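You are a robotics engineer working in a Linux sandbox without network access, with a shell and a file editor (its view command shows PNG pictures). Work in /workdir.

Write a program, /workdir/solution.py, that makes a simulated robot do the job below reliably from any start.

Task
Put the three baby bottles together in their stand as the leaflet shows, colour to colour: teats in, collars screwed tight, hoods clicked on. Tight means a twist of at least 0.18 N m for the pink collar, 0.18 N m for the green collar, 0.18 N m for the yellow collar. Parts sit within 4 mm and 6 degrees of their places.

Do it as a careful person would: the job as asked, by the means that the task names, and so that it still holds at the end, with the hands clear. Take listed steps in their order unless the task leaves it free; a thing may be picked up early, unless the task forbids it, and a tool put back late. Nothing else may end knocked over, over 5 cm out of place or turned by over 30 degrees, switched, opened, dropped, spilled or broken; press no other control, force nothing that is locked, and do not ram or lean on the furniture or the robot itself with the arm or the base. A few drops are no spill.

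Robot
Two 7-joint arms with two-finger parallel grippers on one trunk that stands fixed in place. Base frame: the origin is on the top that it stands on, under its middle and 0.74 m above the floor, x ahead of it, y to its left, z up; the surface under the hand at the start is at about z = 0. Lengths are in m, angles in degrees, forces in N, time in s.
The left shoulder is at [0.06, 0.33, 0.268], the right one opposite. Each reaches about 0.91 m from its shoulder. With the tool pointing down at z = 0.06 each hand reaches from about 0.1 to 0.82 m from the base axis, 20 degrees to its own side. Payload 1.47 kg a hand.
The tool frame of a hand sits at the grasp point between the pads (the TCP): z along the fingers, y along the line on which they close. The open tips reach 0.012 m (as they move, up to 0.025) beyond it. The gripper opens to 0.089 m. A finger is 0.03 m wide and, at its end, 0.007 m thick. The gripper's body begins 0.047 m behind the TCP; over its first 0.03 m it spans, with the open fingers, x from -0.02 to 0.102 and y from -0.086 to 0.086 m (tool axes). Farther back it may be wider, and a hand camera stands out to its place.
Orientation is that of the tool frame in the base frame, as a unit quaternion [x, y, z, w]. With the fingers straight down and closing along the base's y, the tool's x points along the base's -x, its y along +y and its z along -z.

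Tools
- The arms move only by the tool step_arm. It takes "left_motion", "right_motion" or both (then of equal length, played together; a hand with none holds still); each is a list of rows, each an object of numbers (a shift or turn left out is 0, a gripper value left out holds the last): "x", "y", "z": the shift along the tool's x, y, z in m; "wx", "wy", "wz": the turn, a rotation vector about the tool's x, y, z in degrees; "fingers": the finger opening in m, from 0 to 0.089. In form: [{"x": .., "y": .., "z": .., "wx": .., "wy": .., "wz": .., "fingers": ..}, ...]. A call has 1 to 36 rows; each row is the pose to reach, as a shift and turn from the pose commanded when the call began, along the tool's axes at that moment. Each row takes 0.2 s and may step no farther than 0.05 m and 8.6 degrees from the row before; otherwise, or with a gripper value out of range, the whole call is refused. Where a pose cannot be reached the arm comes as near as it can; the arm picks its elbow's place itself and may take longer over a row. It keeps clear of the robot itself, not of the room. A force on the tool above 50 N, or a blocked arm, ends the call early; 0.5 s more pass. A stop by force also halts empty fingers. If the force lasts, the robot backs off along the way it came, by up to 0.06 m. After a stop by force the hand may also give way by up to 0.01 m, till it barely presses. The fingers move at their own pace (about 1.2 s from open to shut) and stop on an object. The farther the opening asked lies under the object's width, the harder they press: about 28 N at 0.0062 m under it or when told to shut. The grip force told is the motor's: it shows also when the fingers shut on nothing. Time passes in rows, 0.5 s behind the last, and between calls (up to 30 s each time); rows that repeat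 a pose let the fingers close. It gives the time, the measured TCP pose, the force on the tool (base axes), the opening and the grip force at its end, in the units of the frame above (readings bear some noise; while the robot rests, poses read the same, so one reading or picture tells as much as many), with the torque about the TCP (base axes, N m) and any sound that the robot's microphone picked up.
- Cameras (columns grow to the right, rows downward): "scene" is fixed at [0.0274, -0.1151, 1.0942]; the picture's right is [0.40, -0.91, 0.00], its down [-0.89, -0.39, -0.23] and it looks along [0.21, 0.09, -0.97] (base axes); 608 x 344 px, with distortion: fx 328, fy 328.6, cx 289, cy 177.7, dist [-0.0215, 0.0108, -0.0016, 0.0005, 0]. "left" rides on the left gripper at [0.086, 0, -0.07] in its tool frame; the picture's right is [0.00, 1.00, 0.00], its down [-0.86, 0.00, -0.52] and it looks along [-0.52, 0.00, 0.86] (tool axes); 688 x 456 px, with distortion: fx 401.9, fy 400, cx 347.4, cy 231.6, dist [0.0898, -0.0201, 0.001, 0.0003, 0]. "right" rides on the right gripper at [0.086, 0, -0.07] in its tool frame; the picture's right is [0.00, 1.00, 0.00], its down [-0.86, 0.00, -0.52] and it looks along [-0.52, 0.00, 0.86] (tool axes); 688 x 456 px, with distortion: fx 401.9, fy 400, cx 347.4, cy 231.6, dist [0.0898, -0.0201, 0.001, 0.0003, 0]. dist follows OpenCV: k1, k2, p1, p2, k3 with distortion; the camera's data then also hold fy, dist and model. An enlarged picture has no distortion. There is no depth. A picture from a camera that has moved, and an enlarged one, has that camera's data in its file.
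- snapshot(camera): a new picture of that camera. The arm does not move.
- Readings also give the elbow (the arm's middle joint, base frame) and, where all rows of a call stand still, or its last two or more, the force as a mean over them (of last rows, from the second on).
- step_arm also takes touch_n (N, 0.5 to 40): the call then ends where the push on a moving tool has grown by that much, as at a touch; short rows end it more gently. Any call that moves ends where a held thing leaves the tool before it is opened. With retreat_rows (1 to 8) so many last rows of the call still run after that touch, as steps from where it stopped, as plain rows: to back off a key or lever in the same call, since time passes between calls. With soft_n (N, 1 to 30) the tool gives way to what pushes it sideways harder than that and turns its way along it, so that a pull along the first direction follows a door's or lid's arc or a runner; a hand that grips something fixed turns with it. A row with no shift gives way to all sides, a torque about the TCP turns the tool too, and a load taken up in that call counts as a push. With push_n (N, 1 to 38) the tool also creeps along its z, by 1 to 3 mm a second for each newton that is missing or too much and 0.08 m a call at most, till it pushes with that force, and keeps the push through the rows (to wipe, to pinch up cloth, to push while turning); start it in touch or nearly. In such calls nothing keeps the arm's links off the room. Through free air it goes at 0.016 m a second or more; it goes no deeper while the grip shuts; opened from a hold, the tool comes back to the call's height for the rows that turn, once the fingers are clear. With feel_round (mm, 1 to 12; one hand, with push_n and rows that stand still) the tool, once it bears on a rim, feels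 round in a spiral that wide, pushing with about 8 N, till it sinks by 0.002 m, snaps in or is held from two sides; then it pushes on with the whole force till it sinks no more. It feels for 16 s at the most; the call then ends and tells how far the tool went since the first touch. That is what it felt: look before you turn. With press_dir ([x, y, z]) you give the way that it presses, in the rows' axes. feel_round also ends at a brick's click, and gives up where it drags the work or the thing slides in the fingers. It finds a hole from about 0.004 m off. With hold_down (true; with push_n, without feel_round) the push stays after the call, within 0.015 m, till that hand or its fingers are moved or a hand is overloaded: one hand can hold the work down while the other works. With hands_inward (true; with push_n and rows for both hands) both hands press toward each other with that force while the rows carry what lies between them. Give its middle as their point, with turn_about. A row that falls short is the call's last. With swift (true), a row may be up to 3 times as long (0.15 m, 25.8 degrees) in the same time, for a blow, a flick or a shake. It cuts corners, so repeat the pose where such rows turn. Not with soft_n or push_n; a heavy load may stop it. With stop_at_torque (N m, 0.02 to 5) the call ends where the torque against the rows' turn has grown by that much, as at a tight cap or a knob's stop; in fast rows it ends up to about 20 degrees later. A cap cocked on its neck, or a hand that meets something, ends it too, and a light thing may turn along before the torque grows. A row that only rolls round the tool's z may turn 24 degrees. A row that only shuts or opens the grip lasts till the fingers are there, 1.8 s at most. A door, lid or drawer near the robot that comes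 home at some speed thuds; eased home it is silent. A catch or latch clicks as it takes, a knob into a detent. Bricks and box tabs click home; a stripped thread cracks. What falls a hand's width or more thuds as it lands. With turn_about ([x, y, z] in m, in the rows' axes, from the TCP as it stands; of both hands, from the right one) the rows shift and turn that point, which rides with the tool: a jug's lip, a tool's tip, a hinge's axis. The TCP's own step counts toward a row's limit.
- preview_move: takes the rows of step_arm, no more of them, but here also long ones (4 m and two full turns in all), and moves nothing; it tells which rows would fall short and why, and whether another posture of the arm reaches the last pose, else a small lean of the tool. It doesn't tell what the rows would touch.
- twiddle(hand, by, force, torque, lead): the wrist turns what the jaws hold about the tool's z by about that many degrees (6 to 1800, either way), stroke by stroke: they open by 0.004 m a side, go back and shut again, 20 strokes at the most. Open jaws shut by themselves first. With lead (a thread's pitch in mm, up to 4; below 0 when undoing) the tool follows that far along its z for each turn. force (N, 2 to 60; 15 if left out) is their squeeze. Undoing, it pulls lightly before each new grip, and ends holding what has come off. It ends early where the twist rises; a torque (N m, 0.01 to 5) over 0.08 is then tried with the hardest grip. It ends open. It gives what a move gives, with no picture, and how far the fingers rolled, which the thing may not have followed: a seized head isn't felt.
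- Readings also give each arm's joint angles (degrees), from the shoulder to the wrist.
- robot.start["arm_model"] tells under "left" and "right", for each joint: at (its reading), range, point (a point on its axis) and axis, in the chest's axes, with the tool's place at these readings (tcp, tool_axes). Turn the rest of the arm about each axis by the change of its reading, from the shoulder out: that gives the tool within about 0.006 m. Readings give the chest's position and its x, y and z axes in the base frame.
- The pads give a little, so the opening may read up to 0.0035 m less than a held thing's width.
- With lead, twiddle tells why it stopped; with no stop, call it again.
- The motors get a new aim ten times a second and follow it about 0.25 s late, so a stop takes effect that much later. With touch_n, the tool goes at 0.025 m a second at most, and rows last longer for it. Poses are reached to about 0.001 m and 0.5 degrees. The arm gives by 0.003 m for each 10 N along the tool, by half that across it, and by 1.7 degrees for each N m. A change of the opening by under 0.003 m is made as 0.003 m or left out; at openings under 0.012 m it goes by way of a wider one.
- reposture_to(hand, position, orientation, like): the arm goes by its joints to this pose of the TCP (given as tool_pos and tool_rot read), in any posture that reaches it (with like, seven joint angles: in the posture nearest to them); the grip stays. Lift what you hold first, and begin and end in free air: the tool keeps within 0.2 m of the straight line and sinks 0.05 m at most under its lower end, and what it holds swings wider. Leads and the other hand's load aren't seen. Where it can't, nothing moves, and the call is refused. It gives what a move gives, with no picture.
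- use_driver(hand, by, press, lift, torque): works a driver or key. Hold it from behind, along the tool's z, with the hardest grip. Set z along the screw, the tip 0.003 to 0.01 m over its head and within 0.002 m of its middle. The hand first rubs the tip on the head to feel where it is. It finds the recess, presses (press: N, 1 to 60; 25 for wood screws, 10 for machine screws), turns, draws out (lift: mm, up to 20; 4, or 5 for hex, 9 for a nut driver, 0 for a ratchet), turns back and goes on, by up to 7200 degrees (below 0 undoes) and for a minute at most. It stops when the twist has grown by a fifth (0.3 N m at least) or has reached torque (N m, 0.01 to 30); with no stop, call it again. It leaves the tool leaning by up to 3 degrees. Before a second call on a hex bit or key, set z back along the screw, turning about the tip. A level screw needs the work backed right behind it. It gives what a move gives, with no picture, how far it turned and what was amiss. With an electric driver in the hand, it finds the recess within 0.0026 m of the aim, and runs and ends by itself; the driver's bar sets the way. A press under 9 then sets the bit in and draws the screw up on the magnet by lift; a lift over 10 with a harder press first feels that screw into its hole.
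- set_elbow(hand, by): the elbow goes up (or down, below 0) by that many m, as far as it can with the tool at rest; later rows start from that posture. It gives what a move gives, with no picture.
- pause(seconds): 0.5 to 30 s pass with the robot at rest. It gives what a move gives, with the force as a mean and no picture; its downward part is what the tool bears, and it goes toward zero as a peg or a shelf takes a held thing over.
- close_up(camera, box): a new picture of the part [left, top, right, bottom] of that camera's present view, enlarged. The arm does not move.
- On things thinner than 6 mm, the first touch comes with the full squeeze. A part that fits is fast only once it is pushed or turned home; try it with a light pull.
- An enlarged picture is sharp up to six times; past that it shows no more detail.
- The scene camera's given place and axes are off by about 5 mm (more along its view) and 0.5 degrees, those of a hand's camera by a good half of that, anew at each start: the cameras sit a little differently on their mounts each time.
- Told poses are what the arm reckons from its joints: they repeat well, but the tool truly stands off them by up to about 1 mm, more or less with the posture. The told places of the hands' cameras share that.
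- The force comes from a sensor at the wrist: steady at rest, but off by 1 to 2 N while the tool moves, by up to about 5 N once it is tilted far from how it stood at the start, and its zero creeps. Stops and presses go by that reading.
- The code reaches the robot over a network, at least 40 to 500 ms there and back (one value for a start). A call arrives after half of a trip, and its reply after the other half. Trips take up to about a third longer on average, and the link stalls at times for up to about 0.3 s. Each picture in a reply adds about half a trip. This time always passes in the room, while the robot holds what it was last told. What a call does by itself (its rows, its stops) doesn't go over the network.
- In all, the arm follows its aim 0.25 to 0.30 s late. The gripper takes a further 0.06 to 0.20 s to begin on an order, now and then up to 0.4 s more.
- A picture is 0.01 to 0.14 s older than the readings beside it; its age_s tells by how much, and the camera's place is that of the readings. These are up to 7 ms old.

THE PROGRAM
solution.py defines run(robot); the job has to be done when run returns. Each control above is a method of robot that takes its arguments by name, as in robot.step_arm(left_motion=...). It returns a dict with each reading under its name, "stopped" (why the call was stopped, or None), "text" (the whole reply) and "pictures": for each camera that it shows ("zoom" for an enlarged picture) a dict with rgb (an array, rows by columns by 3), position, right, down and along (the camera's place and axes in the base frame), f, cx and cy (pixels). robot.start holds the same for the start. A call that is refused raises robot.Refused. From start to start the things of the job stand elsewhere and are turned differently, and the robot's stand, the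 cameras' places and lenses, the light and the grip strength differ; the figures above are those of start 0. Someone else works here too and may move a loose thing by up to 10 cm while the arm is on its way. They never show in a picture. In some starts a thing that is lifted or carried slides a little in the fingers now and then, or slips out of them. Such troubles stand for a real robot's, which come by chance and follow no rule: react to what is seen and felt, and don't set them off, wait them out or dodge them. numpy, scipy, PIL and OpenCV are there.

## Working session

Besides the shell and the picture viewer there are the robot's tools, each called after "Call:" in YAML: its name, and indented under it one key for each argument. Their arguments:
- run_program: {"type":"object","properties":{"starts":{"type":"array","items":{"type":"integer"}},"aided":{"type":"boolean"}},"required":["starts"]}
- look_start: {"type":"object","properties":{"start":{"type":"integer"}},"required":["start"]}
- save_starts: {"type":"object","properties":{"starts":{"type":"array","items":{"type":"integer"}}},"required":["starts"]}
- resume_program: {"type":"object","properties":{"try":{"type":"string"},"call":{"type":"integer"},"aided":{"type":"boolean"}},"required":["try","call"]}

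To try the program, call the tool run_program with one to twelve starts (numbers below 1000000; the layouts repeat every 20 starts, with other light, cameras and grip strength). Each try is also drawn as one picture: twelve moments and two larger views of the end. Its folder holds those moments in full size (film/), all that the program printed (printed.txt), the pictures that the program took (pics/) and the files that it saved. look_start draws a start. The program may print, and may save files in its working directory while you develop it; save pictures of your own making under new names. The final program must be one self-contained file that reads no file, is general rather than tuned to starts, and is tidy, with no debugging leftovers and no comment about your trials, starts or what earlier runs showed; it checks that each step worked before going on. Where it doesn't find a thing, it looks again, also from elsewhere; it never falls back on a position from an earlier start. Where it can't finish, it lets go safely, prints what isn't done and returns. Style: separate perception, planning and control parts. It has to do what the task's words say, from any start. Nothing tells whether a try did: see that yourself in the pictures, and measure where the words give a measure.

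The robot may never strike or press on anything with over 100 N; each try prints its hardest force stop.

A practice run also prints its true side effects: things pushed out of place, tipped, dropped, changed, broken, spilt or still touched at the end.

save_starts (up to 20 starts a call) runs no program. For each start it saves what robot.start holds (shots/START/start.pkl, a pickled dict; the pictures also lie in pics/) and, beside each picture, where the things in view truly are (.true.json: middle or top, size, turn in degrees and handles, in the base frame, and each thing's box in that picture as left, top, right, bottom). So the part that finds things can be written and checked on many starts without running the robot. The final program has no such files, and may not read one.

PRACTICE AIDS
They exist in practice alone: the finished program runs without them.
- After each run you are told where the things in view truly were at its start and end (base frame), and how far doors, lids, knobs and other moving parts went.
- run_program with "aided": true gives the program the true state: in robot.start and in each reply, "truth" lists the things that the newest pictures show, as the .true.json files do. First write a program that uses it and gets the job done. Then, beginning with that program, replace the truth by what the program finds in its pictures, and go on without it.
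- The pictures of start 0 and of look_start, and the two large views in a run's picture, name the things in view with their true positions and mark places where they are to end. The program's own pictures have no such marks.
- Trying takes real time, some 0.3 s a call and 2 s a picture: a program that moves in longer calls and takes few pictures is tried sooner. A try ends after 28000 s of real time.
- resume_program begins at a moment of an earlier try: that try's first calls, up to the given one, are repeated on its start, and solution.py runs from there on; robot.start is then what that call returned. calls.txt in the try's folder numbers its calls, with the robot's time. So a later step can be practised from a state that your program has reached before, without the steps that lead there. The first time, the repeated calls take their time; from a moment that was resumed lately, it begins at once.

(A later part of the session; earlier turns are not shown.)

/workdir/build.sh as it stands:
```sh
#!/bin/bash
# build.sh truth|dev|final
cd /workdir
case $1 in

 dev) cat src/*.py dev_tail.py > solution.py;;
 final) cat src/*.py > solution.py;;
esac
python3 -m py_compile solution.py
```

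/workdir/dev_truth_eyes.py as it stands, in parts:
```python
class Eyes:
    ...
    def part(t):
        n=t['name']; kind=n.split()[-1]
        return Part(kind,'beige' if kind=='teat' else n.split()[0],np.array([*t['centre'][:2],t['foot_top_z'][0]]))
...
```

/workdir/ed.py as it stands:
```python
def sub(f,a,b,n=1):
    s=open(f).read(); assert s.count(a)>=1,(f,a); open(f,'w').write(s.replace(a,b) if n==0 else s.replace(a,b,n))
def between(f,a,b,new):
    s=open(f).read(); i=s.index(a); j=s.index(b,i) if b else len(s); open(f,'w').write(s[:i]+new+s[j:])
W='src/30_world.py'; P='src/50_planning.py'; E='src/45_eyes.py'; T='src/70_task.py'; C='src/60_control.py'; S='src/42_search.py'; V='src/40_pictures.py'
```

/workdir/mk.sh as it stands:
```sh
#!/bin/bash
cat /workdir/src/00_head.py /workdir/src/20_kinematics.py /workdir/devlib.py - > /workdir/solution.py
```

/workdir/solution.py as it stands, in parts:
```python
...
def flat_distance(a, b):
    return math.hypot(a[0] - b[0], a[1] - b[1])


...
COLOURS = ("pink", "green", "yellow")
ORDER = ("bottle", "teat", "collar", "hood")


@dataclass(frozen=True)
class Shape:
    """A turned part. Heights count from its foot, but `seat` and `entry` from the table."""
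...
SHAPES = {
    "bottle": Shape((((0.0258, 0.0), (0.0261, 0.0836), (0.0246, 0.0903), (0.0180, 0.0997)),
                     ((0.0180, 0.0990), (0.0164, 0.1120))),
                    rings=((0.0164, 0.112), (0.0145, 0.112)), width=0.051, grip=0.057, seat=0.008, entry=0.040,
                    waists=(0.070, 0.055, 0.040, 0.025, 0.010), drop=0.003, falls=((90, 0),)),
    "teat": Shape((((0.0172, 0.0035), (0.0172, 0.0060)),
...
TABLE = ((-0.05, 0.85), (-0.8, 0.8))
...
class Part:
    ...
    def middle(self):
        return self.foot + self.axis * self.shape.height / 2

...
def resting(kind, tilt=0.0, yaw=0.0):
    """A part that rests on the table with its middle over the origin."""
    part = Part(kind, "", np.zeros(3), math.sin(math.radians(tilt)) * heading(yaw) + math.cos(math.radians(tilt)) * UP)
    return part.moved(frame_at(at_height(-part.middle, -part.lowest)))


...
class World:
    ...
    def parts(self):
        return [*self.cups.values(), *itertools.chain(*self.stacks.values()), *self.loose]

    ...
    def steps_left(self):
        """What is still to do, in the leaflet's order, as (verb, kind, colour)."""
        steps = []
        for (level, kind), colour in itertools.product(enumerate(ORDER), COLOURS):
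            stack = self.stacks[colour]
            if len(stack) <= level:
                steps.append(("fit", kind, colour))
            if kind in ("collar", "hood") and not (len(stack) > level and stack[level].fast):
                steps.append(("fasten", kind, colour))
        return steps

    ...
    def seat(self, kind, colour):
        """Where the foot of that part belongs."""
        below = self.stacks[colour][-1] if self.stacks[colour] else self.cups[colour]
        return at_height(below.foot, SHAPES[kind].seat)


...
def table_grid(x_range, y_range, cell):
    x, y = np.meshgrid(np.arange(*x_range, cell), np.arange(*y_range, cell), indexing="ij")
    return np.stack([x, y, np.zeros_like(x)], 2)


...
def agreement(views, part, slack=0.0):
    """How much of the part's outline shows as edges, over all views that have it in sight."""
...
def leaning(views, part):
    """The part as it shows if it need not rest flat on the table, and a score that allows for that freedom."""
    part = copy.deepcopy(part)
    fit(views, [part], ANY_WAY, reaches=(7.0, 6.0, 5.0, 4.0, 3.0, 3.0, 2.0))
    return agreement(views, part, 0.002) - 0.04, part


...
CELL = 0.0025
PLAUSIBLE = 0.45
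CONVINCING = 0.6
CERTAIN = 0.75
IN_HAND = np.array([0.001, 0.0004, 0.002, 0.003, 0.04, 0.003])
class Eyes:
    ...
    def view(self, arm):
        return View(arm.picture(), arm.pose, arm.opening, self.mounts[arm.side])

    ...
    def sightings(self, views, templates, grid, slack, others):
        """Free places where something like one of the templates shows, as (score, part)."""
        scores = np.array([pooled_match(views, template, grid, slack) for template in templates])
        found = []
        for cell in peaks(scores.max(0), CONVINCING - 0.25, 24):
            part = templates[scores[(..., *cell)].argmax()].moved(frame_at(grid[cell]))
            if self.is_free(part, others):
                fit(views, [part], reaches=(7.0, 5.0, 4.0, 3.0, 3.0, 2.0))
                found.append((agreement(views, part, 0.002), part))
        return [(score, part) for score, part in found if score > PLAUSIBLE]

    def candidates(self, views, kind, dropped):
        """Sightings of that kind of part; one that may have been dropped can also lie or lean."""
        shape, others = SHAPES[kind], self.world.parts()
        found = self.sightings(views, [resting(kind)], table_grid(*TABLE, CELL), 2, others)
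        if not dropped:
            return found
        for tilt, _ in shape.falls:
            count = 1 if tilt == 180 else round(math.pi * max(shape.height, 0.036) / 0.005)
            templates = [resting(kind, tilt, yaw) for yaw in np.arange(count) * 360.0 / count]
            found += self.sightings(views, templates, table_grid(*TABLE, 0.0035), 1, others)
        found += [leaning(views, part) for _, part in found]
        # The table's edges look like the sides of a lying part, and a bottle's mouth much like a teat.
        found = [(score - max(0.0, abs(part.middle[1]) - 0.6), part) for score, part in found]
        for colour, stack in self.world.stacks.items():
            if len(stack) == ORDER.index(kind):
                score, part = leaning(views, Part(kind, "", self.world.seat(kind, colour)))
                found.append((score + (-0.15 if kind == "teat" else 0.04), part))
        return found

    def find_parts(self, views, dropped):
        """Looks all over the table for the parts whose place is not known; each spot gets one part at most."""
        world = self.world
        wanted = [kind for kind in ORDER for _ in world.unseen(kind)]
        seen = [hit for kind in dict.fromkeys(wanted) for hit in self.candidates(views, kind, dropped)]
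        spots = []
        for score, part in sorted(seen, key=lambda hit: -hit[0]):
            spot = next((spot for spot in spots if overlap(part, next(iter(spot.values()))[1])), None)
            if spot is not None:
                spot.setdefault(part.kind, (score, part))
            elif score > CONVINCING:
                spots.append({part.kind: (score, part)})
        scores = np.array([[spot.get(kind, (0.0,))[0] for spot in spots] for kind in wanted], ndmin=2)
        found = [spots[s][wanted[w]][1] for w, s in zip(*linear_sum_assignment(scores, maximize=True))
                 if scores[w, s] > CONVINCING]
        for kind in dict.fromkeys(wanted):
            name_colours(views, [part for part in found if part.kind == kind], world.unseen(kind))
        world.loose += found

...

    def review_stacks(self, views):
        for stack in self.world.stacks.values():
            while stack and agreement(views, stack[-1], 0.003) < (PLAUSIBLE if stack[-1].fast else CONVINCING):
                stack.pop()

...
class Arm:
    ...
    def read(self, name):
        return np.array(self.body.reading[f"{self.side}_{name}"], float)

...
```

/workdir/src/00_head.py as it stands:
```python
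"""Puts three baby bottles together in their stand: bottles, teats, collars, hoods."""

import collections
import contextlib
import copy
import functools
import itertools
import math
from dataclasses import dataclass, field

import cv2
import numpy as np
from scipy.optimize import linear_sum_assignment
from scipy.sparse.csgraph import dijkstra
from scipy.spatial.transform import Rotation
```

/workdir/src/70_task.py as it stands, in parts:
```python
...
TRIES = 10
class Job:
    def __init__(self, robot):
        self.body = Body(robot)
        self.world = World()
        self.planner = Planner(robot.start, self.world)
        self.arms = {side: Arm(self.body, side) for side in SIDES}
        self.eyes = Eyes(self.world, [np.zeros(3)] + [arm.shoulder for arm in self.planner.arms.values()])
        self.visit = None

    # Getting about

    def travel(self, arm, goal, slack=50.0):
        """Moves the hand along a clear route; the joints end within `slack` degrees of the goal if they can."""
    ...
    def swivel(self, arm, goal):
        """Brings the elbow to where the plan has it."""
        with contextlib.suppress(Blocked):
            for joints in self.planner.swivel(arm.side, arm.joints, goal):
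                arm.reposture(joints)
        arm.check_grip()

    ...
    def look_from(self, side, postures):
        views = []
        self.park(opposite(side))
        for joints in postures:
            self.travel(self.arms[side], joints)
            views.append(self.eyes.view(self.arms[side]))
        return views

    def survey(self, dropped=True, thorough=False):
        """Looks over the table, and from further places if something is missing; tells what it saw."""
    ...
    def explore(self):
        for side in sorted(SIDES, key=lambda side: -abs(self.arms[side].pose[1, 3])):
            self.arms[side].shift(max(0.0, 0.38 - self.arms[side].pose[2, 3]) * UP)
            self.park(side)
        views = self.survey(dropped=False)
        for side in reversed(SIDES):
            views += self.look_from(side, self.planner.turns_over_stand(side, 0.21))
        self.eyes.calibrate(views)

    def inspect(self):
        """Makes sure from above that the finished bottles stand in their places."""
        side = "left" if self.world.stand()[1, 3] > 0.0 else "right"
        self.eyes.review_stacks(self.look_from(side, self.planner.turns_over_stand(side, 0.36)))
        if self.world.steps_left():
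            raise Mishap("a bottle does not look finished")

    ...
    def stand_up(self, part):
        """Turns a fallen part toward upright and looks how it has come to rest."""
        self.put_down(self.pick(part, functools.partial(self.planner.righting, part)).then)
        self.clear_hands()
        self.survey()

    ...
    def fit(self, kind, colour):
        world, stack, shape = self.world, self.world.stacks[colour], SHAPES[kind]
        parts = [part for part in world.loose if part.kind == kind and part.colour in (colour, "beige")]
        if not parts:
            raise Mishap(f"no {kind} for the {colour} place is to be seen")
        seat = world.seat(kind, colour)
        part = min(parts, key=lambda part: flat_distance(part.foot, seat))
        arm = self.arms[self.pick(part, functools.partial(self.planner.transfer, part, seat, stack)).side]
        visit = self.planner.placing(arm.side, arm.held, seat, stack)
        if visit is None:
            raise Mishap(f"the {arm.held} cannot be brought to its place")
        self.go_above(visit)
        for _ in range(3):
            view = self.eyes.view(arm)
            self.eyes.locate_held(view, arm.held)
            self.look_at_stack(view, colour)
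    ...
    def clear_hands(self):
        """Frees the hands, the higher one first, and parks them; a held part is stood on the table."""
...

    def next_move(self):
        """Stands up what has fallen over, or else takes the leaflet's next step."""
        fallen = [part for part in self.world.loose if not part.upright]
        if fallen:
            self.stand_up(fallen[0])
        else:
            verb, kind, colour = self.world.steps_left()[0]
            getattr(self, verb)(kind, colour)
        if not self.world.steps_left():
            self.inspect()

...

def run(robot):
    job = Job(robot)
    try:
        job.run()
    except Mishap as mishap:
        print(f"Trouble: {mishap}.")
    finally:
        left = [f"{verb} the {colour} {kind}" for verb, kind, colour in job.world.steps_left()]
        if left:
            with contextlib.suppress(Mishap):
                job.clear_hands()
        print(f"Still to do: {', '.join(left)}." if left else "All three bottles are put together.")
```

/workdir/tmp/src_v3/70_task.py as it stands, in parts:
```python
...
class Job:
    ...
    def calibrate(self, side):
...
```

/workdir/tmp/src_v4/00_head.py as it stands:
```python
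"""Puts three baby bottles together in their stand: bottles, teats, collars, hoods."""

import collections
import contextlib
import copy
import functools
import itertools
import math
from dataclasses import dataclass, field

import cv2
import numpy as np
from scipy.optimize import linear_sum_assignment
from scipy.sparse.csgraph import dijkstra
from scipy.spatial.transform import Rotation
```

```bash
cd /workdir; python3 - <<'EOF'
from ed import *
between('src/00_head.py','"""Puts','import collections','''"""Puts three baby bottles together in their stand: bottles, teats, collars, hoods.

Perception matches the outlines of the parts to the edges in the pictures of the hand cameras.
Planning chooses arms, grasps and routes that keep clear of what has been seen.
Control sets the parts in by feel, turns each collar to a measured twist and presses each hood till it clicks.
The job ties these together and looks over the table again whenever a step goes wrong.
"""

''')
between(E,"    def candidates(","    def find_parts(",'''    def candidates(self, views, kind, dropped):
        """Sightings of that kind of part; one that may have been dropped can also lie, lean or sit on a stack."""
        shape, others = SHAPES[kind], self.world.parts()
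        found = self.sightings(views, [resting(kind)], table_grid(*TABLE, CELL), 2, others)
        if not dropped:
            return found
        for tilt, _ in shape.falls:
            count = 1 if tilt == 180 else round(math.pi * max(shape.height, 0.036) / 0.005)
            templates = [resting(kind, tilt, yaw) for yaw in np.arange(count) * 360.0 / count]
            found += self.sightings(views, templates, table_grid(*TABLE, 0.0035), 1, others)
        found += [(score - 0.04, part) for score, part in (leaning(views, part) for _, part in found)]
        # Sightings far out count less, as the table's edges look like the sides of a lying part.
        found = [(score - max(0.0, abs(part.middle[1]) - 0.6), part) for score, part in found]
        return found + self.on_stacks(views, kind)

    def on_stacks(self, views, kind):
        """Sightings on the stacks that await that kind; a teat counts less, as a bottle's mouth looks like one."""
        seen = [leaning(views, Part(kind, "", self.world.seat(kind, colour)))
                for colour in self.world.cups if len(self.world.stacks[colour]) == ORDER.index(kind)]
        return [(score - 0.19 * (kind == "teat"), part) for score, part in seen]

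''')
sub(S,'''    """The part as it shows if it need not rest flat on the table, and a score that allows for that freedom."""''','''    """How well the part shows, and where, if it need not rest flat on the table."""''')
sub(S,"agreement(views, part, 0.002) - 0.04, part","agreement(views, part, 0.002), part")
sub(E,"< (PLAUSIBLE if stack[-1].fast else CONVINCING):","< LIKELY:")
sub(E,"CONVINCING = 0.6\n","LIKELY = 0.55\nCONVINCING = 0.6\n")
sub(E,"    def review_stacks(self, views):\n",'    def review_stacks(self, views):\n        """Forgets the parts that no longer sit on their stacks."""\n')
sub(T,'''            self.travel(self.arms[side], joints)
            views.append(self.eyes.view(self.arms[side]))
''','''            with contextlib.suppress(Blocked):
                self.travel(self.arms[side], joints)
            views.append(self.eyes.view(self.arms[side]))
''')
sub(T,"        self.eyes.calibrate(views)\n","        self.eyes.calibrate(views)\n        self.explored = True\n")
sub(T,"        self.visit = None\n\n    # Getting","        self.explored = False\n        self.visit = None    # the latest visit that an arm set out on\n        self.tries = collections.Counter()\n\n    # Getting")
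sub(T,'''        part = min(parts, key=lambda part: flat_distance(part.foot, seat))
''','''        part = min(parts, key=lambda part: (not part.upright, flat_distance(part.foot, seat)))
        if not part.upright:
            self.stand_up(part)
            return
''')
between(T,"    def next_move(self):","def run(robot):",'''    def next_step(self):
        """The first step left on a bottle that has not been given up, or None."""
        steps = self.world.steps_left()
        given_up = {step.colour for step in steps if self.tries[step] >= TRIES}
        return next((step for step in steps if step.colour not in given_up), None)

    def run(self):
        troubled, doubts = False, 0
        while step := self.next_step():
            self.tries[step] += 1
            self.visit = None
            try:
                if troubled:
                    self.clear_hands()
                if not self.explored:
                    self.explore()
                elif doubts:
                    self.survey(thorough=doubts > 1)
                if step == self.next_step() or self.tries[step] >= TRIES and step in self.world.steps_left():
                    getattr(self, step.verb)(step.kind, step.colour)
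                if not self.world.steps_left():
                    self.inspect()
                troubled, doubts = False, 0
            except Mishap as mishap:
                print(f"Trouble: {mishap}.")
                troubled = True
                if not isinstance(mishap, Blocked):
                    doubts += 1
                elif self.visit:
                    self.planner.shunned.append(self.visit)


''')
sub(T,"if step == self.next_step() or self.tries[step] >= TRIES and step in self.world.steps_left():","if step == self.next_step():")
between(T,"def run(robot):",None,'''def run(robot):
    job = Job(robot)
    try:
        job.run()
    finally:
        left = [" ".join((step.verb, "the", step.colour, step.kind)) for step in job.world.steps_left()]
        if left:
            with contextlib.suppress(Mishap):
                job.clear_hands()
        print(f"Still to do: {', '.join(left)}." if left else "All three bottles are put together.")
''')
sub(T,'''" ".join((step.verb, "the", step.colour, step.kind))''','''f"{step.verb} the {step.colour} {step.kind}"''')
sub(W,'"""What is still to do, in the leaflet\'s order, as (verb, kind, colour)."""','"""What is still to do, in the leaflet\'s order."""')
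sub(W,'steps.append(("fit", kind, colour))','steps.append(Step("fit", kind, colour))')
sub(W,'steps.append(("fasten", kind, colour))','steps.append(Step("fasten", kind, colour))')
sub(W,'''"collar", "hood")


@dataclass(frozen''','''"collar", "hood")
Step = collections.namedtuple("Step", "verb kind colour")


@dataclass(frozen''')
EOF
./build.sh final; python3 - <<'E'
import ast,re,collections
s=open('solution.py').read(); t=ast.parse(s)
words=collections.Counter(re.findall(r'\w+',s))
defs={n.name for n in ast.walk(t) if isinstance(n,(ast.FunctionDef,ast.ClassDef))}|{x.id for n in t.body if isinstance(n,ast.Assign) for x in n.targets if isinstance(x,ast.Name)}
print('once:',[d for d in defs if words[d]<2])
for f in ast.walk(t):
    if isinstance(f,ast.FunctionDef):
        st={n.id for n in ast.walk(f) if isinstance(n,ast.Name) and isinstance(n.ctx,ast.Store)}|{a.arg for a in f.args.args}; ld={n.id for n in ast.walk(f) if isinstance(n,ast.Name) and isinstance(n.ctx,ast.Load)}
        if st-ld-{'_','self'}: print(f.name,st-ld-{'_','self'})
print([i+1 for i,l in enumerate(s.split('\n')) if len(l)>120], len(s.split('\n')))
print([s[:m.start()].count('\n') for m in re.finditer(r'\n\n\n\n',s)],[s[:m.start()].count('\n') for m in re.finditer(r'[^\n]\n\n# -----+\n# \w',s)])
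E
cat src/70_task.py | sed -n 1,215p
```

```text
once: ['__str__']
[744] 2012
[184] [20, 760, 922]

# ----------------------------------------------------------------------------
# The job
# ----------------------------------------------------------------------------

# Where the hands look from: degrees outward, distance from the arm's base, height, tilt.
LOOKOUTS = (((-50, 0.30, 0.38, 0), (-42, 0.47, 0.40, -25), (0, 0.40, 0.40, -25), (35, 0.28, 0.38, 0)),
            ((-65, 0.36, 0.42, -10), (-25, 0.30, 0.42, -15), (-20, 0.52, 0.40, -25), (20, 0.46, 0.40, -20)))
OPEN = 0.089
TRIES = 10


class Job:
    def __init__(self, robot):
        self.body = Body(robot)
        self.world = World()
        self.planner = Planner(robot.start, self.world)
        self.arms = {side: Arm(self.body, side) for side in SIDES}
        self.eyes = Eyes(self.world, [np.zeros(3)] + [arm.shoulder for arm in self.planner.arms.values()])
        self.explored = False
        self.visit = None    # the latest visit that an arm set out on
        self.tries = collections.Counter()

    # Getting about

    def travel(self, arm, goal, slack=50.0):
        """Moves the hand along a clear route; the joints end within `slack` degrees of the goal if they can."""
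        other = self.arms[opposite(arm.side)]
        solids = self.planner.obstacles(arm.side, other.joints, other.opening)
        for _ in range(3):
            route = self.planner.route(arm.side, arm.joints, goal, arm.opening, arm.held, solids)
            if route is None:
                raise Blocked(f"the {arm.side} arm finds no clear way")
            legs = zip([arm.joints, *route], route)
            path = np.concatenate([np.linspace(a, b, 2 + int(np.abs(b - a).max() * 4)) for a, b in legs])
            arrived = arm.sweep(self.planner.arms[arm.side].links(path)[:, 7])
            arm.check_grip()
            if arrived:
                if np.abs(arm.joints - goal).max() > slack:
                    self.swivel(arm, goal)
                return
            self.swivel(arm, path[np.abs(path - arm.joints).max(1).argmin()])
        raise Blocked(f"the {arm.side} arm does not get through")

    def swivel(self, arm, goal):
        """Brings the elbow to where the plan has it."""
        with contextlib.suppress(Blocked):
            for joints in self.planner.swivel(arm.side, arm.joints, goal):
                arm.reposture(joints)
        arm.check_grip()

    def go_above(self, visit):
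        arm, self.visit = self.arms[visit.side], visit
        self.travel(arm, visit.above, slack=25.0)
        if np.abs(arm.joints - visit.above)[3:].max() > 90.0:
            raise Blocked(f"the {arm.side} wrist has come out flipped over")

    def park(self, side):
        arm, home = self.arms[side], self.planner.homes[side]
        if not arm.is_at(self.planner.arms[side].links(home)[0, 7], 0.02, 10.0):
            self.travel(arm, home)

    # Looking around

    def look_from(self, side, postures):
        views = []
        self.park(opposite(side))
        for joints in postures:
            with contextlib.suppress(Blocked):
                self.travel(self.arms[side], joints)
            views.append(self.eyes.view(self.arms[side]))
        return views

    def survey(self, dropped=True, thorough=False):
        """Looks over the table, and from further places if something is missing; tells what it saw."""
        world, views = self.world, []
        for lookouts in LOOKOUTS:
            for side in SIDES:
                views += self.look_from(side, [self.planner.upright_posture(side, *place) for place in lookouts])
            if thorough and lookouts is not LOOKOUTS[-1]:
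                continue
            if world.leaflet is None:
                world.leaflet = find_leaflet(views)
            if not self.eyes.sees_stand(views):
                self.eyes.find_stand(views)
            self.eyes.review(views)
            self.eyes.find_parts(views, dropped)
            if world.cups and not any(world.unseen(kind) for kind in ORDER):
                return views
            dropped = True
        if not world.cups:
            raise Mishap("the stand is not to be seen")
        return views

    def explore(self):
        for side in sorted(SIDES, key=lambda side: -abs(self.arms[side].pose[1, 3])):
            self.arms[side].shift(max(0.0, 0.38 - self.arms[side].pose[2, 3]) * UP)
            self.park(side)
        views = self.survey(dropped=False)
        for side in reversed(SIDES):
            views += self.look_from(side, self.planner.turns_over_stand(side, 0.21))
        self.eyes.calibrate(views)
        self.explored = True

    def inspect(self):
        """Makes sure from above that the finished bottles stand in their places."""
        side = "left" if self.world.stand()[1, 3] > 0.0 else "right"
        self.eyes.review_stacks(self.look_from(side, self.planner.turns_over_stand(side, 0.36)))
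        if self.world.steps_left():
            raise Mishap("a bottle does not look finished")

    # Taking and setting down

    def come_down_to(self, arm, part, grasp):
        """Brings the open fingers around the part, looking on the way; tells whether it stayed where it was."""
        planned = copy.deepcopy(part)
        fingertips = grasp.pose[2, 3] - tip_reach(jaws_for(part))
        for height in (max(2 * part.middle[2] - fingertips, 0.0) + 0.012, 0.0, None):
            if not self.eyes.locate(self.eyes.view(arm), part):
                self.world.loose.remove(part)
                raise Mishap(f"the {part} is not where it was")
            pose = motion(planned, part) @ grasp.pose
            if not within(shift_and_turn(grasp.pose, pose), 0.008, 8.0):
                arm.shift((pose[2, 3] + HOVER - arm.pose[2, 3]) * UP)
                return False
            if height:
                arm.settle_at(frame_at(height * UP) @ pose)
            elif height is not None and not arm.move(pose, pace=0.005, touch_n=5.0):
                raise Mishap(f"the fingers met something on the way to the {part}")
        return True

    def with_room(self, thing, plan):
        """What `plan` gives, if need be after clearing away loose parts around the thing."""
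        for _ in range(TRIES):
            found = plan()
            if found:
                return found
            part = self.planner.in_the_way(thing, plan)
            if part is None:
                break
            self.put_down(self.pick(part, functools.partial(self.planner.clearing, part)).then)
        if thing in self.world.loose:
            self.rake(thing)
        raise Mishap(f"the hands had no room at the {thing}")

    def rake(self, part):
        """Draws a part that cannot be gripped where it lies into the open, under the tips of the shut fingers."""
        visit, drag = self.planner.raking(part)
        if visit:
            arm = self.arms[visit.side]
            self.park(opposite(arm.side))
            arm.fingers(0.0)
            self.go_above(visit)
            arm.settle_at(frame_at(0.015 * UP) @ visit.pose)
            arm.lower_to(max(visit.pose[2, 3] - 0.012, visit.pose[2, 3] - part.middle[2]))
            arm.wipe(drag)
            arm.shift(HOVER * UP)
            self.world.loose.remove(part)

    def pick(self, part, plan):
        """Takes the part with the grasp that `plan` gives for where it lies, and tells that grasp."""
        for _ in range(TRIES):
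            grasp = self.with_room(part, plan)
            arm = self.arms[grasp.side]
            self.park(opposite(arm.side))
            arm.fingers(jaws_for(part))
            self.go_above(grasp)
            if self.come_down_to(arm, part, grasp):
                break
        else:
            raise Mishap(f"the {part} does not stay in its place")
        arm.fingers(part.shape.squeeze)
        if not arm.grips(part):
            raise Mishap(f"the fingers did not close on the {part}")
        arm.held = part.moved(np.linalg.inv(arm.pose))
        arm.held.foot[1], arm.held.axis = 0.0, unit(arm.held.axis * (1, 0, 1))
        self.world.loose.remove(part)
        self.eyes.note_grip(self.eyes.view(arm), arm.held)
        arm.shift(HOVER * UP, pace=0.02)
        arm.check_grip()
        return grasp

    def let_go(self, arm):
        part, arm.held = arm.held.moved(arm.pose), None
        arm.fingers(jaws_for(part))
        arm.shift(HOVER * UP)
        return part

    def put_down(self, visit):
        """Sets the held part down on the table."""
        if visit is None:
            raise Blocked("there is no place to put a part down")
        arm = self.arms[visit.side]
        self.go_above(visit)
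        arm.settle_at(frame_at(0.012 * UP) @ visit.pose)
        arm.lower_to(visit.pose[2, 3] - 0.002)
        part = self.let_go(arm)
        if part.tilt < 5.0:
            part.foot[2], part.axis = 0.0, UP.copy()
            self.world.loose.append(part)

    def stand_up(self, part):
        """Turns a fallen part toward upright and looks how it has come to rest."""
        self.put_down(self.pick(part, functools.partial(self.planner.righting, part)).then)
        self.clear_hands()
        self.survey()

    # The steps of the leaflet

    def look_at_stack(self, view, colour):
        if self.eyes.locate_top(view, colour) is None:
            raise Mishap(f"the {colour} place does not look as it should")

    def fit(self, kind, colour):
        world, stack, shape = self.world, self.world.stacks[colour], SHAPES[kind]
```

```bash
cd /workdir; ls; cat build.sh; wc -l src/*.py solution.py
```

```text
__pycache__
build.sh
dev_data.py
dev_tail.py
dev_truth_eyes.py
devlib.py
ed.py
exp_drop.py
exp_hold.py
exp_preview.py
exp_why.py
exp_world.py
mk.sh
pics
runs
shots
solution.py
src
start0
t2.py
t_a.py
t_b.py
t_c.py
t_close.py
t_col.py
t_d.py
t_leaf.py
t_look.py
t_plan.py
t_plan2.py
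t_right.py
t_route.py
t_seat.py
t_shape.py
t_show.sh
t_sur.py
t_tmp.py
t_tr.py
tmp
tools_ortho.py
tools_view.py
#!/bin/bash
# build.sh truth|dev|final
cd /workdir
case $1 in

 dev) cat src/*.py dev_tail.py > solution.py;;
 final) cat src/*.py > solution.py;;
esac
python3 -m py_compile solution.py
    22 src/00_head.py
   165 src/20_kinematics.py
   167 src/30_world.py
    90 src/35_solids.py
   192 src/40_pictures.py
   125 src/42_search.py
   162 src/45_eyes.py
   465 src/50_planning.py
   258 src/60_control.py
   365 src/70_task.py
  2011 solution.py
  4022 total
```

```bash
cd /workdir; sed -n 1,420p solution.py
```

```text
"""Puts three baby bottles together in their stand: bottles, teats, collars, hoods.

Perception matches the outlines of the parts to the edges in the pictures of the hand cameras.
Planning chooses arms, grasps and routes that keep clear of what has been seen.
Control sets the parts in by feel, turns each collar to a measured twist and presses each hood till it clicks.
The job ties these together and looks over the table again whenever a step goes wrong.
"""

import collections
import contextlib
import copy
import functools
import itertools
import math
from dataclasses import dataclass, field

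import cv2
import numpy as np
from scipy.optimize import linear_sum_assignment
from scipy.sparse.csgraph import dijkstra
from scipy.spatial.transform import Rotation

# ----------------------------------------------------------------------------
# Geometry and kinematics
# ----------------------------------------------------------------------------

UP = np.array([0.0, 0.0, 1.0])


def unit(v):
    return v / np.maximum(np.linalg.norm(v, axis=-1, keepdims=True), 1e-12)


def wrap(degrees):
    return (degrees + 180.0) % 360.0 - 180.0


def heading(degrees):
    return np.array([math.cos(math.radians(degrees)), math.sin(math.radians(degrees)), 0.0])


def bearing(v):
    return math.degrees(math.atan2(v[1], v[0]))


def at_height(p, z):
    return np.array([p[0], p[1], z])


def flat_distance(a, b):
    return math.hypot(a[0] - b[0], a[1] - b[1])


def turns(axis, radians):
    """Rotation matrices about one axis, one for each angle."""
    k = np.array([[0, -axis[2], axis[1]], [axis[2], 0, -axis[0]], [-axis[1], axis[0], 0]])
    a = np.asarray(radians, float)[..., None, None]
    return np.eye(3) + np.sin(a) * k + (1 - np.cos(a)) * (k @ k)


def rotation(vector):
    return Rotation.from_rotvec(vector).as_matrix()


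def rotation_vector(matrix):
    return Rotation.from_matrix(matrix).as_rotvec()


def frame_at(position, axes=np.eye(3)):
    frame = np.eye(4)
    frame[:3, :3], frame[:3, 3] = axes, position
    return frame


def axes_along(z):
    """Some right-handed axes whose third is `z`."""
    x = unit(np.cross((0.0, 1.0, 0.0) if abs(z[1]) < 0.9 else (1.0, 0.0, 0.0), z))
    return np.stack([x, np.cross(z, x), z], 1)


def tool_axes(yaw, tilt=0.0):
    """Fingers down, camera looking toward `yaw`; `tilt` swings the fingers that way too."""
    return turns(UP, math.radians(yaw)) @ turns((0, 1, 0), math.radians(180.0 - tilt))


def yaw_of(axes):
    return bearing(axes[:, 1]) - 90.0


def tip_reach(opening):
    """How far the finger tips reach beyond the TCP; they move on an arc."""
    return math.sqrt(0.055 ** 2 - (opening / 2 - 0.009) ** 2) - 0.030


class Kinematics:
    """One arm: ball shoulder, elbow, and a wrist whose last axis is set off to one side."""

    def __init__(self, model, chest):
        self.low, self.high = np.array(model["range"], float).T
        self.points = np.array(model["point"], float) + chest
        self.axes = unit(np.array(model["axis"], float))
        self.tool = np.eye(4)
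        self.tool[:3, :3] = Rotation.from_matrix(np.array(model["tool_axes"]).T).as_matrix()
        self.tool[:3, 3] = np.array(model["tcp"]) + chest
        straight = self.links(-np.array(model["at"]))[0]
        self.points = np.einsum("jab,jb->ja", straight[:7, :3, :3], self.points) + straight[:7, :3, 3]
        self.axes = np.einsum("jab,jb->ja", straight[:7, :3, :3], self.axes)
        self.tool = straight[7]
        self.shoulder, self.elbow, self.wrist = self.points[1], self.points[3], self.points[5]

    def links(self, joints):
        """For each posture, the motions of the seven links from the straight arm, then the tool's frame."""
        angles = np.radians(np.atleast_2d(joints))
        frames = np.empty((len(angles), 8, 4, 4))
        frame, step = np.eye(4), np.tile(np.eye(4), (len(angles), 1, 1))
        for j in range(7):
            step[:, :3, :3] = turns(self.axes[j], angles[:, j])
            step[:, :3, 3] = self.points[j] - step[:, :3, :3] @ self.points[j]
            frame = frames[:, j] = frame @ step
        frames[:, 7] = frame @ self.tool
        return frames

    def pose(self, joints):
        frame = self.links(joints)[0, 7]
        return frame[:3, 3], frame[:3, :3]

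    def solve(self, position, axes, step=3.0):
        """All postures for a tool pose; the last joint is sampled, starting where the arm lies in one plane."""
        in_plane = (bearing(position - self.shoulder) + 180.0 - yaw_of(axes)) * np.sign(self.axes[6, 2])
        q7 = np.radians(wrap(in_plane + np.arange(0.0, 360.0, step)))
        last = axes @ self.tool[:3, :3].T
        link6 = last @ turns(self.axes[6], -q7)
        wrist = position + last @ (self.points[6] - self.tool[:3, 3]) + link6 @ (self.wrist - self.points[6])
        span = wrist - self.shoulder
        upper, fore = self.elbow - self.shoulder, self.wrist - self.elbow
        a, b = upper @ fore, upper @ np.cross(self.axes[3], fore)
        cosine = ((span ** 2).sum(1) - upper @ upper - fore @ fore) / 2 / math.hypot(a, b)
        q4 = math.atan2(b, a) + np.arccos(np.clip(cosine, -1, 1))
        bend = turns(self.axes[3], q4)
        line0, line = unit(upper + bend @ fore), unit(span)
        forearm0 = bend @ self.axes[4]
        along = (forearm0 * line0).sum(1, keepdims=True)
        across0 = forearm0 - along * line0
        axis6 = link6 @ self.axes[5]
        lean = (axis6 * line).sum(1, keepdims=True)
        e1 = unit(axis6 - lean * line)
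        swivel = -along * lean / np.maximum(np.linalg.norm(across0, axis=1, keepdims=True)
                                            * np.sqrt(np.maximum(1 - lean ** 2, 0)), 1e-9)
        valid = (np.abs(cosine) < 1) & (np.abs(swivel[:, 0]) < 1)
        frame0 = np.stack([line0, unit(across0), np.cross(line0, unit(across0))], 2)
        signs = np.sign(self.axes[[0, 2, 4], 2])
        found = []
        for side in (1, -1):
            across = swivel * e1 + side * np.sqrt(np.maximum(1 - swivel ** 2, 0)) * np.cross(line, e1)
            link3 = np.stack([line, across, np.cross(line, across)], 2) @ frame0.transpose(0, 2, 1)
            rest = (link3 @ bend).transpose(0, 2, 1) @ link6
            q5 = np.arctan2(-rest[:, 0, 1], rest[:, 1, 1]) * signs[2]
            q6 = np.arctan2(-rest[:, 2, 0], rest[:, 2, 2])
            for flip in (1, -1):
                q1 = np.arctan2(flip * link3[:, 1, 2], flip * link3[:, 0, 2]) * signs[0]
                q2 = flip * np.arccos(np.clip(link3[:, 2, 2], -1, 1))
                q3 = np.arctan2(flip * link3[:, 2, 1], -flip * link3[:, 2, 0]) * signs[1]
                found.append(np.degrees(np.stack([q1, q2, q3, q4, q5, q6, q7], 1))[valid])
        found = np.concatenate(found)
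        return found[self.room(found) > 1.0]

    def room(self, joints):
        """Degrees left to the nearest joint limit."""
        return np.minimum(joints - self.low, self.high - joints).min(-1)

    def follow(self, joints, position, axes):
        """The posture for a nearby tool pose with the least joint motion, or None."""
        joints = np.array(joints, float)
        for _ in range(12):
            frames = self.links(joints)[0]
            tcp = frames[7, :3, 3]
            error = np.r_[position - tcp, 0.3 * rotation_vector(axes @ frames[7, :3, :3].T)]
            if np.linalg.norm(error) < 3e-4:
                return joints if self.room(joints) > 0.5 else None
            joint_axes = np.einsum("jab,jb->ja", frames[:7, :3, :3], self.axes)
            points = np.einsum("jab,jb->ja", frames[:7, :3, :3], self.points) + frames[:7, :3, 3]
            jacobian = np.r_[np.cross(joint_axes, tcp - points).T, 0.3 * joint_axes.T]
            change = np.degrees(jacobian.T @ np.linalg.solve(jacobian @ jacobian.T + 1e-5 * np.eye(6), error))
            joints += change * min(1.0, 20.0 / np.abs(change).max())
        return None



# ----------------------------------------------------------------------------
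# The things of the job
# ----------------------------------------------------------------------------

SIDES = ("left", "right")
COLOURS = ("pink", "green", "yellow")
ORDER = ("bottle", "teat", "collar", "hood")
Step = collections.namedtuple("Step", "verb kind colour")


@dataclass(frozen=True)
class Shape:
    """A turned part. Heights count from its foot, but `seat` and `entry` from the table."""
    pieces: tuple          # convex pieces, each a row of (radius, height)
    rings: tuple = ()      # circles (radius, height) that show inside its outline from above
    foot_rings: tuple = ()  # and those that show from below
    width: float = 0.0     # between the pads
    grip: float = 0.0      # how low the pads reach
    squeeze: float = 0.0   # the opening asked for to hold it
    seat: float = 0.0      # its foot when it has been set in its place
    entry: float = 0.0     # its foot when it first meets what is there
    waists: tuple = ()     # where it can be taken when it has fallen over, the best first
    drop: float = 0.025    # from how high it lands upright
    falls: tuple = ()      # pairs of a tilt at which it can lie and the tilt at which to let go of it from there

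    @property
    def radius(self):
        return max(r for piece in self.pieces for r, _ in piece)

    @property
    def height(self):
        return max(h for piece in self.pieces for _, h in piece)


SHAPES = {
    "bottle": Shape((((0.0258, 0.0), (0.0261, 0.0836), (0.0246, 0.0903), (0.0180, 0.0997)),
                     ((0.0180, 0.0990), (0.0164, 0.1120))),
                    rings=((0.0164, 0.112), (0.0145, 0.112)), width=0.051, grip=0.057, seat=0.008, entry=0.040,
                    waists=(0.070, 0.055, 0.040, 0.025, 0.010), drop=0.003, falls=((90, 0),)),
    "teat": Shape((((0.0172, 0.0035), (0.0172, 0.0060)),
                   ((0.0129, 0.0), (0.0133, 0.0126), (0.0114, 0.0168), (0.0061, 0.0242)),
                   ((0.0055, 0.0250), (0.0058, 0.0345), (0.0037, 0.0371))),
                  width=0.022, grip=0.008, squeeze=0.017, seat=0.116, entry=0.120,
                  waists=(0.012, 0.018), falls=((111, 21),)),
    "collar": Shape((((0.0254, 0.0), (0.0254, 0.0094)), ((0.0210, 0.0094), (0.0208, 0.0160), (0.0200, 0.0168))),
                    rings=((0.0137, 0.0168), (0.0200, 0.0168)), width=0.050, grip=0.002, seat=0.113, entry=0.124,
                    foot_rings=((0.0254, 0.0), (0.019, 0.0)), waists=(0.005,), falls=((90, 0), (180, 65))),
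    "hood": Shape((((0.0248, 0.0), (0.0243, 0.0295), (0.0200, 0.0395), (0.0136, 0.0442)),),
                  width=0.049, grip=0.012, seat=0.120, entry=0.126,
                  foot_rings=((0.0248, 0.0),), waists=(0.018, 0.008, 0.028), falls=((100, 10), (180, 90))),
    "cup": Shape((((0.0302, 0.006), (0.0302, 0.0395)),), rings=((0.0272, 0.040),)),
}
TABLE = ((-0.05, 0.85), (-0.8, 0.8))
CUP_SPACING = 0.090
PLATE = np.array([0.270, 0.084, 0.006])
LEAFLET = np.array([0.420, 0.193, 0.265])
THREAD_PITCH = 0.003
SCREWED_DOWN = 0.1085
TWIST_NEEDED = 0.18


@dataclass(eq=False)
class Part:
    kind: str
    colour: str
    foot: np.ndarray
    axis: np.ndarray = field(default_factory=UP.copy)
    fast: bool = False    # screwed tight or clicked on

    @property
    def shape(self):
        return SHAPES[self.kind]

    @property
    def middle(self):
        return self.foot + self.axis * self.shape.height / 2

    @property
    def tilt(self):
        return math.degrees(math.acos(np.clip(self.axis[2], -1.0, 1.0)))

    @property
    def upright(self):
        return self.tilt < 20.0

    @property
    def lowest(self):
        radii, heights = np.concatenate(self.shape.pieces).T
        return self.foot[2] + (heights * self.axis[2] - radii * math.hypot(*self.axis[:2])).min()

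    def moved(self, frame):
        return Part(self.kind, self.colour, frame[:3, :3] @ self.foot + frame[:3, 3], frame[:3, :3] @ self.axis)

    def __str__(self):
        return "teat" if self.kind == "teat" else f"{self.colour} {self.kind}"


def resting(kind, tilt=0.0, yaw=0.0):
    """A part that rests on the table with its middle over the origin."""
    part = Part(kind, "", np.zeros(3), math.sin(math.radians(tilt)) * heading(yaw) + math.cos(math.radians(tilt)) * UP)
    return part.moved(frame_at(at_height(-part.middle, -part.lowest)))


def motion(before, after):
    """The shift along the table and the turn on it that lead a part from one place to another."""
    turn = bearing(after.axis) - bearing(before.axis) if abs(before.axis[2]) < 0.9 else 0.0
    return frame_at(after.middle, turns(UP, math.radians(turn))) @ frame_at(-before.middle)


def overlap(a, b):
    """Whether two parts are too near each other for both to be on the table."""
    cores = [[part.middle + k * part.axis * max(part.shape.height / 2 - part.shape.radius, 0.0) for k in (-1, 0, 1)]
             for part in (a, b)]
    return min(flat_distance(p, q) for p, q in itertools.product(*cores)) < 0.75 * (a.shape.radius + b.shape.radius)


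@dataclass
class World:
    """What is known of the table."""
    cups: dict = field(default_factory=dict)
    stacks: dict = field(default_factory=lambda: {colour: [] for colour in COLOURS})
    loose: list = field(default_factory=list)
    leaflet: np.ndarray = None    # a frame in the middle of its front foot, x pointing behind it

    def parts(self):
        return [*self.cups.values(), *itertools.chain(*self.stacks.values()), *self.loose]

    @contextlib.contextmanager
    def supposing(self, gone, added=()):
        loose = self.loose
        self.loose = [part for part in loose if part not in gone] + list(added)
        try:
            yield
        finally:
            self.loose = loose

    def steps_left(self):
        """What is still to do, in the leaflet's order."""
        steps = []
        for (level, kind), colour in itertools.product(enumerate(ORDER), COLOURS):
            stack = self.stacks[colour]
            if len(stack) <= level:
                steps.append(Step("fit", kind, colour))
            if kind in ("collar", "hood") and not (len(stack) > level and stack[level].fast):
                steps.append(Step("fasten", kind, colour))
        return steps

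    def unseen(self, kind):
        """The colours of the parts of that kind whose place is not known."""
        colours = ["beige"] * 3 if kind == "teat" else list(COLOURS)
        for part in self.parts():
            if part.kind == kind:
                colours.remove(part.colour)
        return colours

    def stand(self):
        """A frame in the middle of the stand, x along its row of cups."""
        feet = np.array([cup.foot for cup in self.cups.values()])
        row = max((a - b for a in feet for b in feet), key=np.linalg.norm)
        return frame_at(feet.mean(0), turns(UP, math.radians(bearing(row))))

    def seat(self, kind, colour):
        """Where the foot of that part belongs."""
        below = self.stacks[colour][-1] if self.stacks[colour] else self.cups[colour]
        return at_height(below.foot, SHAPES[kind].seat)


# ----------------------------------------------------------------------------
# Solids that stand for the robot and the things
# ----------------------------------------------------------------------------


@dataclass
class Solid:
    """A box, or a cylinder about its z, with edges rounded off by `skin`."""
    frame: np.ndarray
    half: tuple
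    skin: float = 0.0
    cylinder: bool = False

    @staticmethod
    def box(x, y, z):
        low, high = np.array([x, y, z]).T
        return Solid(frame_at((low + high) / 2), np.abs(high - low) / 2)

    @staticmethod
    def rod(a, b, radius):
        a, b = np.array(a, float), np.array(b, float)
        return Solid(frame_at((a + b) / 2, axes_along(unit(b - a))), (0, 0, np.linalg.norm(b - a) / 2), radius)

    @staticmethod
    def around(part):
        solids = []
        for piece in part.shape.pieces:
            radii, heights = np.array(piece).T
            middle = part.foot + part.axis * (heights.max() + heights.min()) / 2
            half = (radii.max(), radii.max(), np.ptp(heights) / 2)
            solids.append(Solid(frame_at(middle, axes_along(part.axis)), half, cylinder=True))
        return solids

    def moved(self, frame, margin=0.0):
        return Solid(frame @ self.frame, self.half, self.skin + margin, self.cylinder)

    def distance(self, points):
        local = np.abs((points - self.frame[:3, 3]) @ self.frame[:3, :3])
        if self.cylinder:
            local[..., 0], local[..., 1] = np.hypot(local[..., 0], local[..., 1]), 0.0
        outside = local - self.half
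        return np.linalg.norm(np.maximum(outside, 0), axis=-1) + np.minimum(outside.max(-1), 0) - self.skin

    def balls(self):
        """Rows of (x, y, z, radius) that stand for this solid when it moves."""
        if self.cylinder:
            r, _, h = self.half
            points = np.array([r * heading(a) + z * UP for a in range(0, 360, 30) for z in (-h, 0, h)])
        else:
            spacing = max(0.016, self.skin / 2)
            grid = [np.linspace(-h, h, math.ceil(2 * h / spacing) + 1) for h in self.half]
            points = np.array(list(itertools.product(*grid)))
            points = points[(np.abs(points) >= np.array(self.half) - 1e-9).sum(1) >= 2]
        return np.c_[points @ self.frame[:3, :3].T + self.frame[:3, 3], np.full(len(points), self.skin)]


def hand_solids(opening):
    """Fingers, gripper, camera and last link, in the tool frame."""
    tip, pad = tip_reach(opening), opening / 2
    solids = [Solid.box((-0.020, 0.020), (-0.052, 0.052), (-0.077, -0.047)),
              Solid.box((-0.038, 0.038), (-0.050, 0.050), (-0.150, -0.077)),
              Solid.box((-0.058, -0.038), (-0.020, 0.020), (-0.117, -0.080)),
              Solid.box((0.075, 0.105), (-0.013, 0.013), (-0.098, -0.064)),
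              Solid.rod((0.085, 0, -0.088), (0.033, 0, -0.122), 0.008),
              Solid.rod((0, -0.01, -0.170), (0, 0.02, -0.170), 0.038),
```

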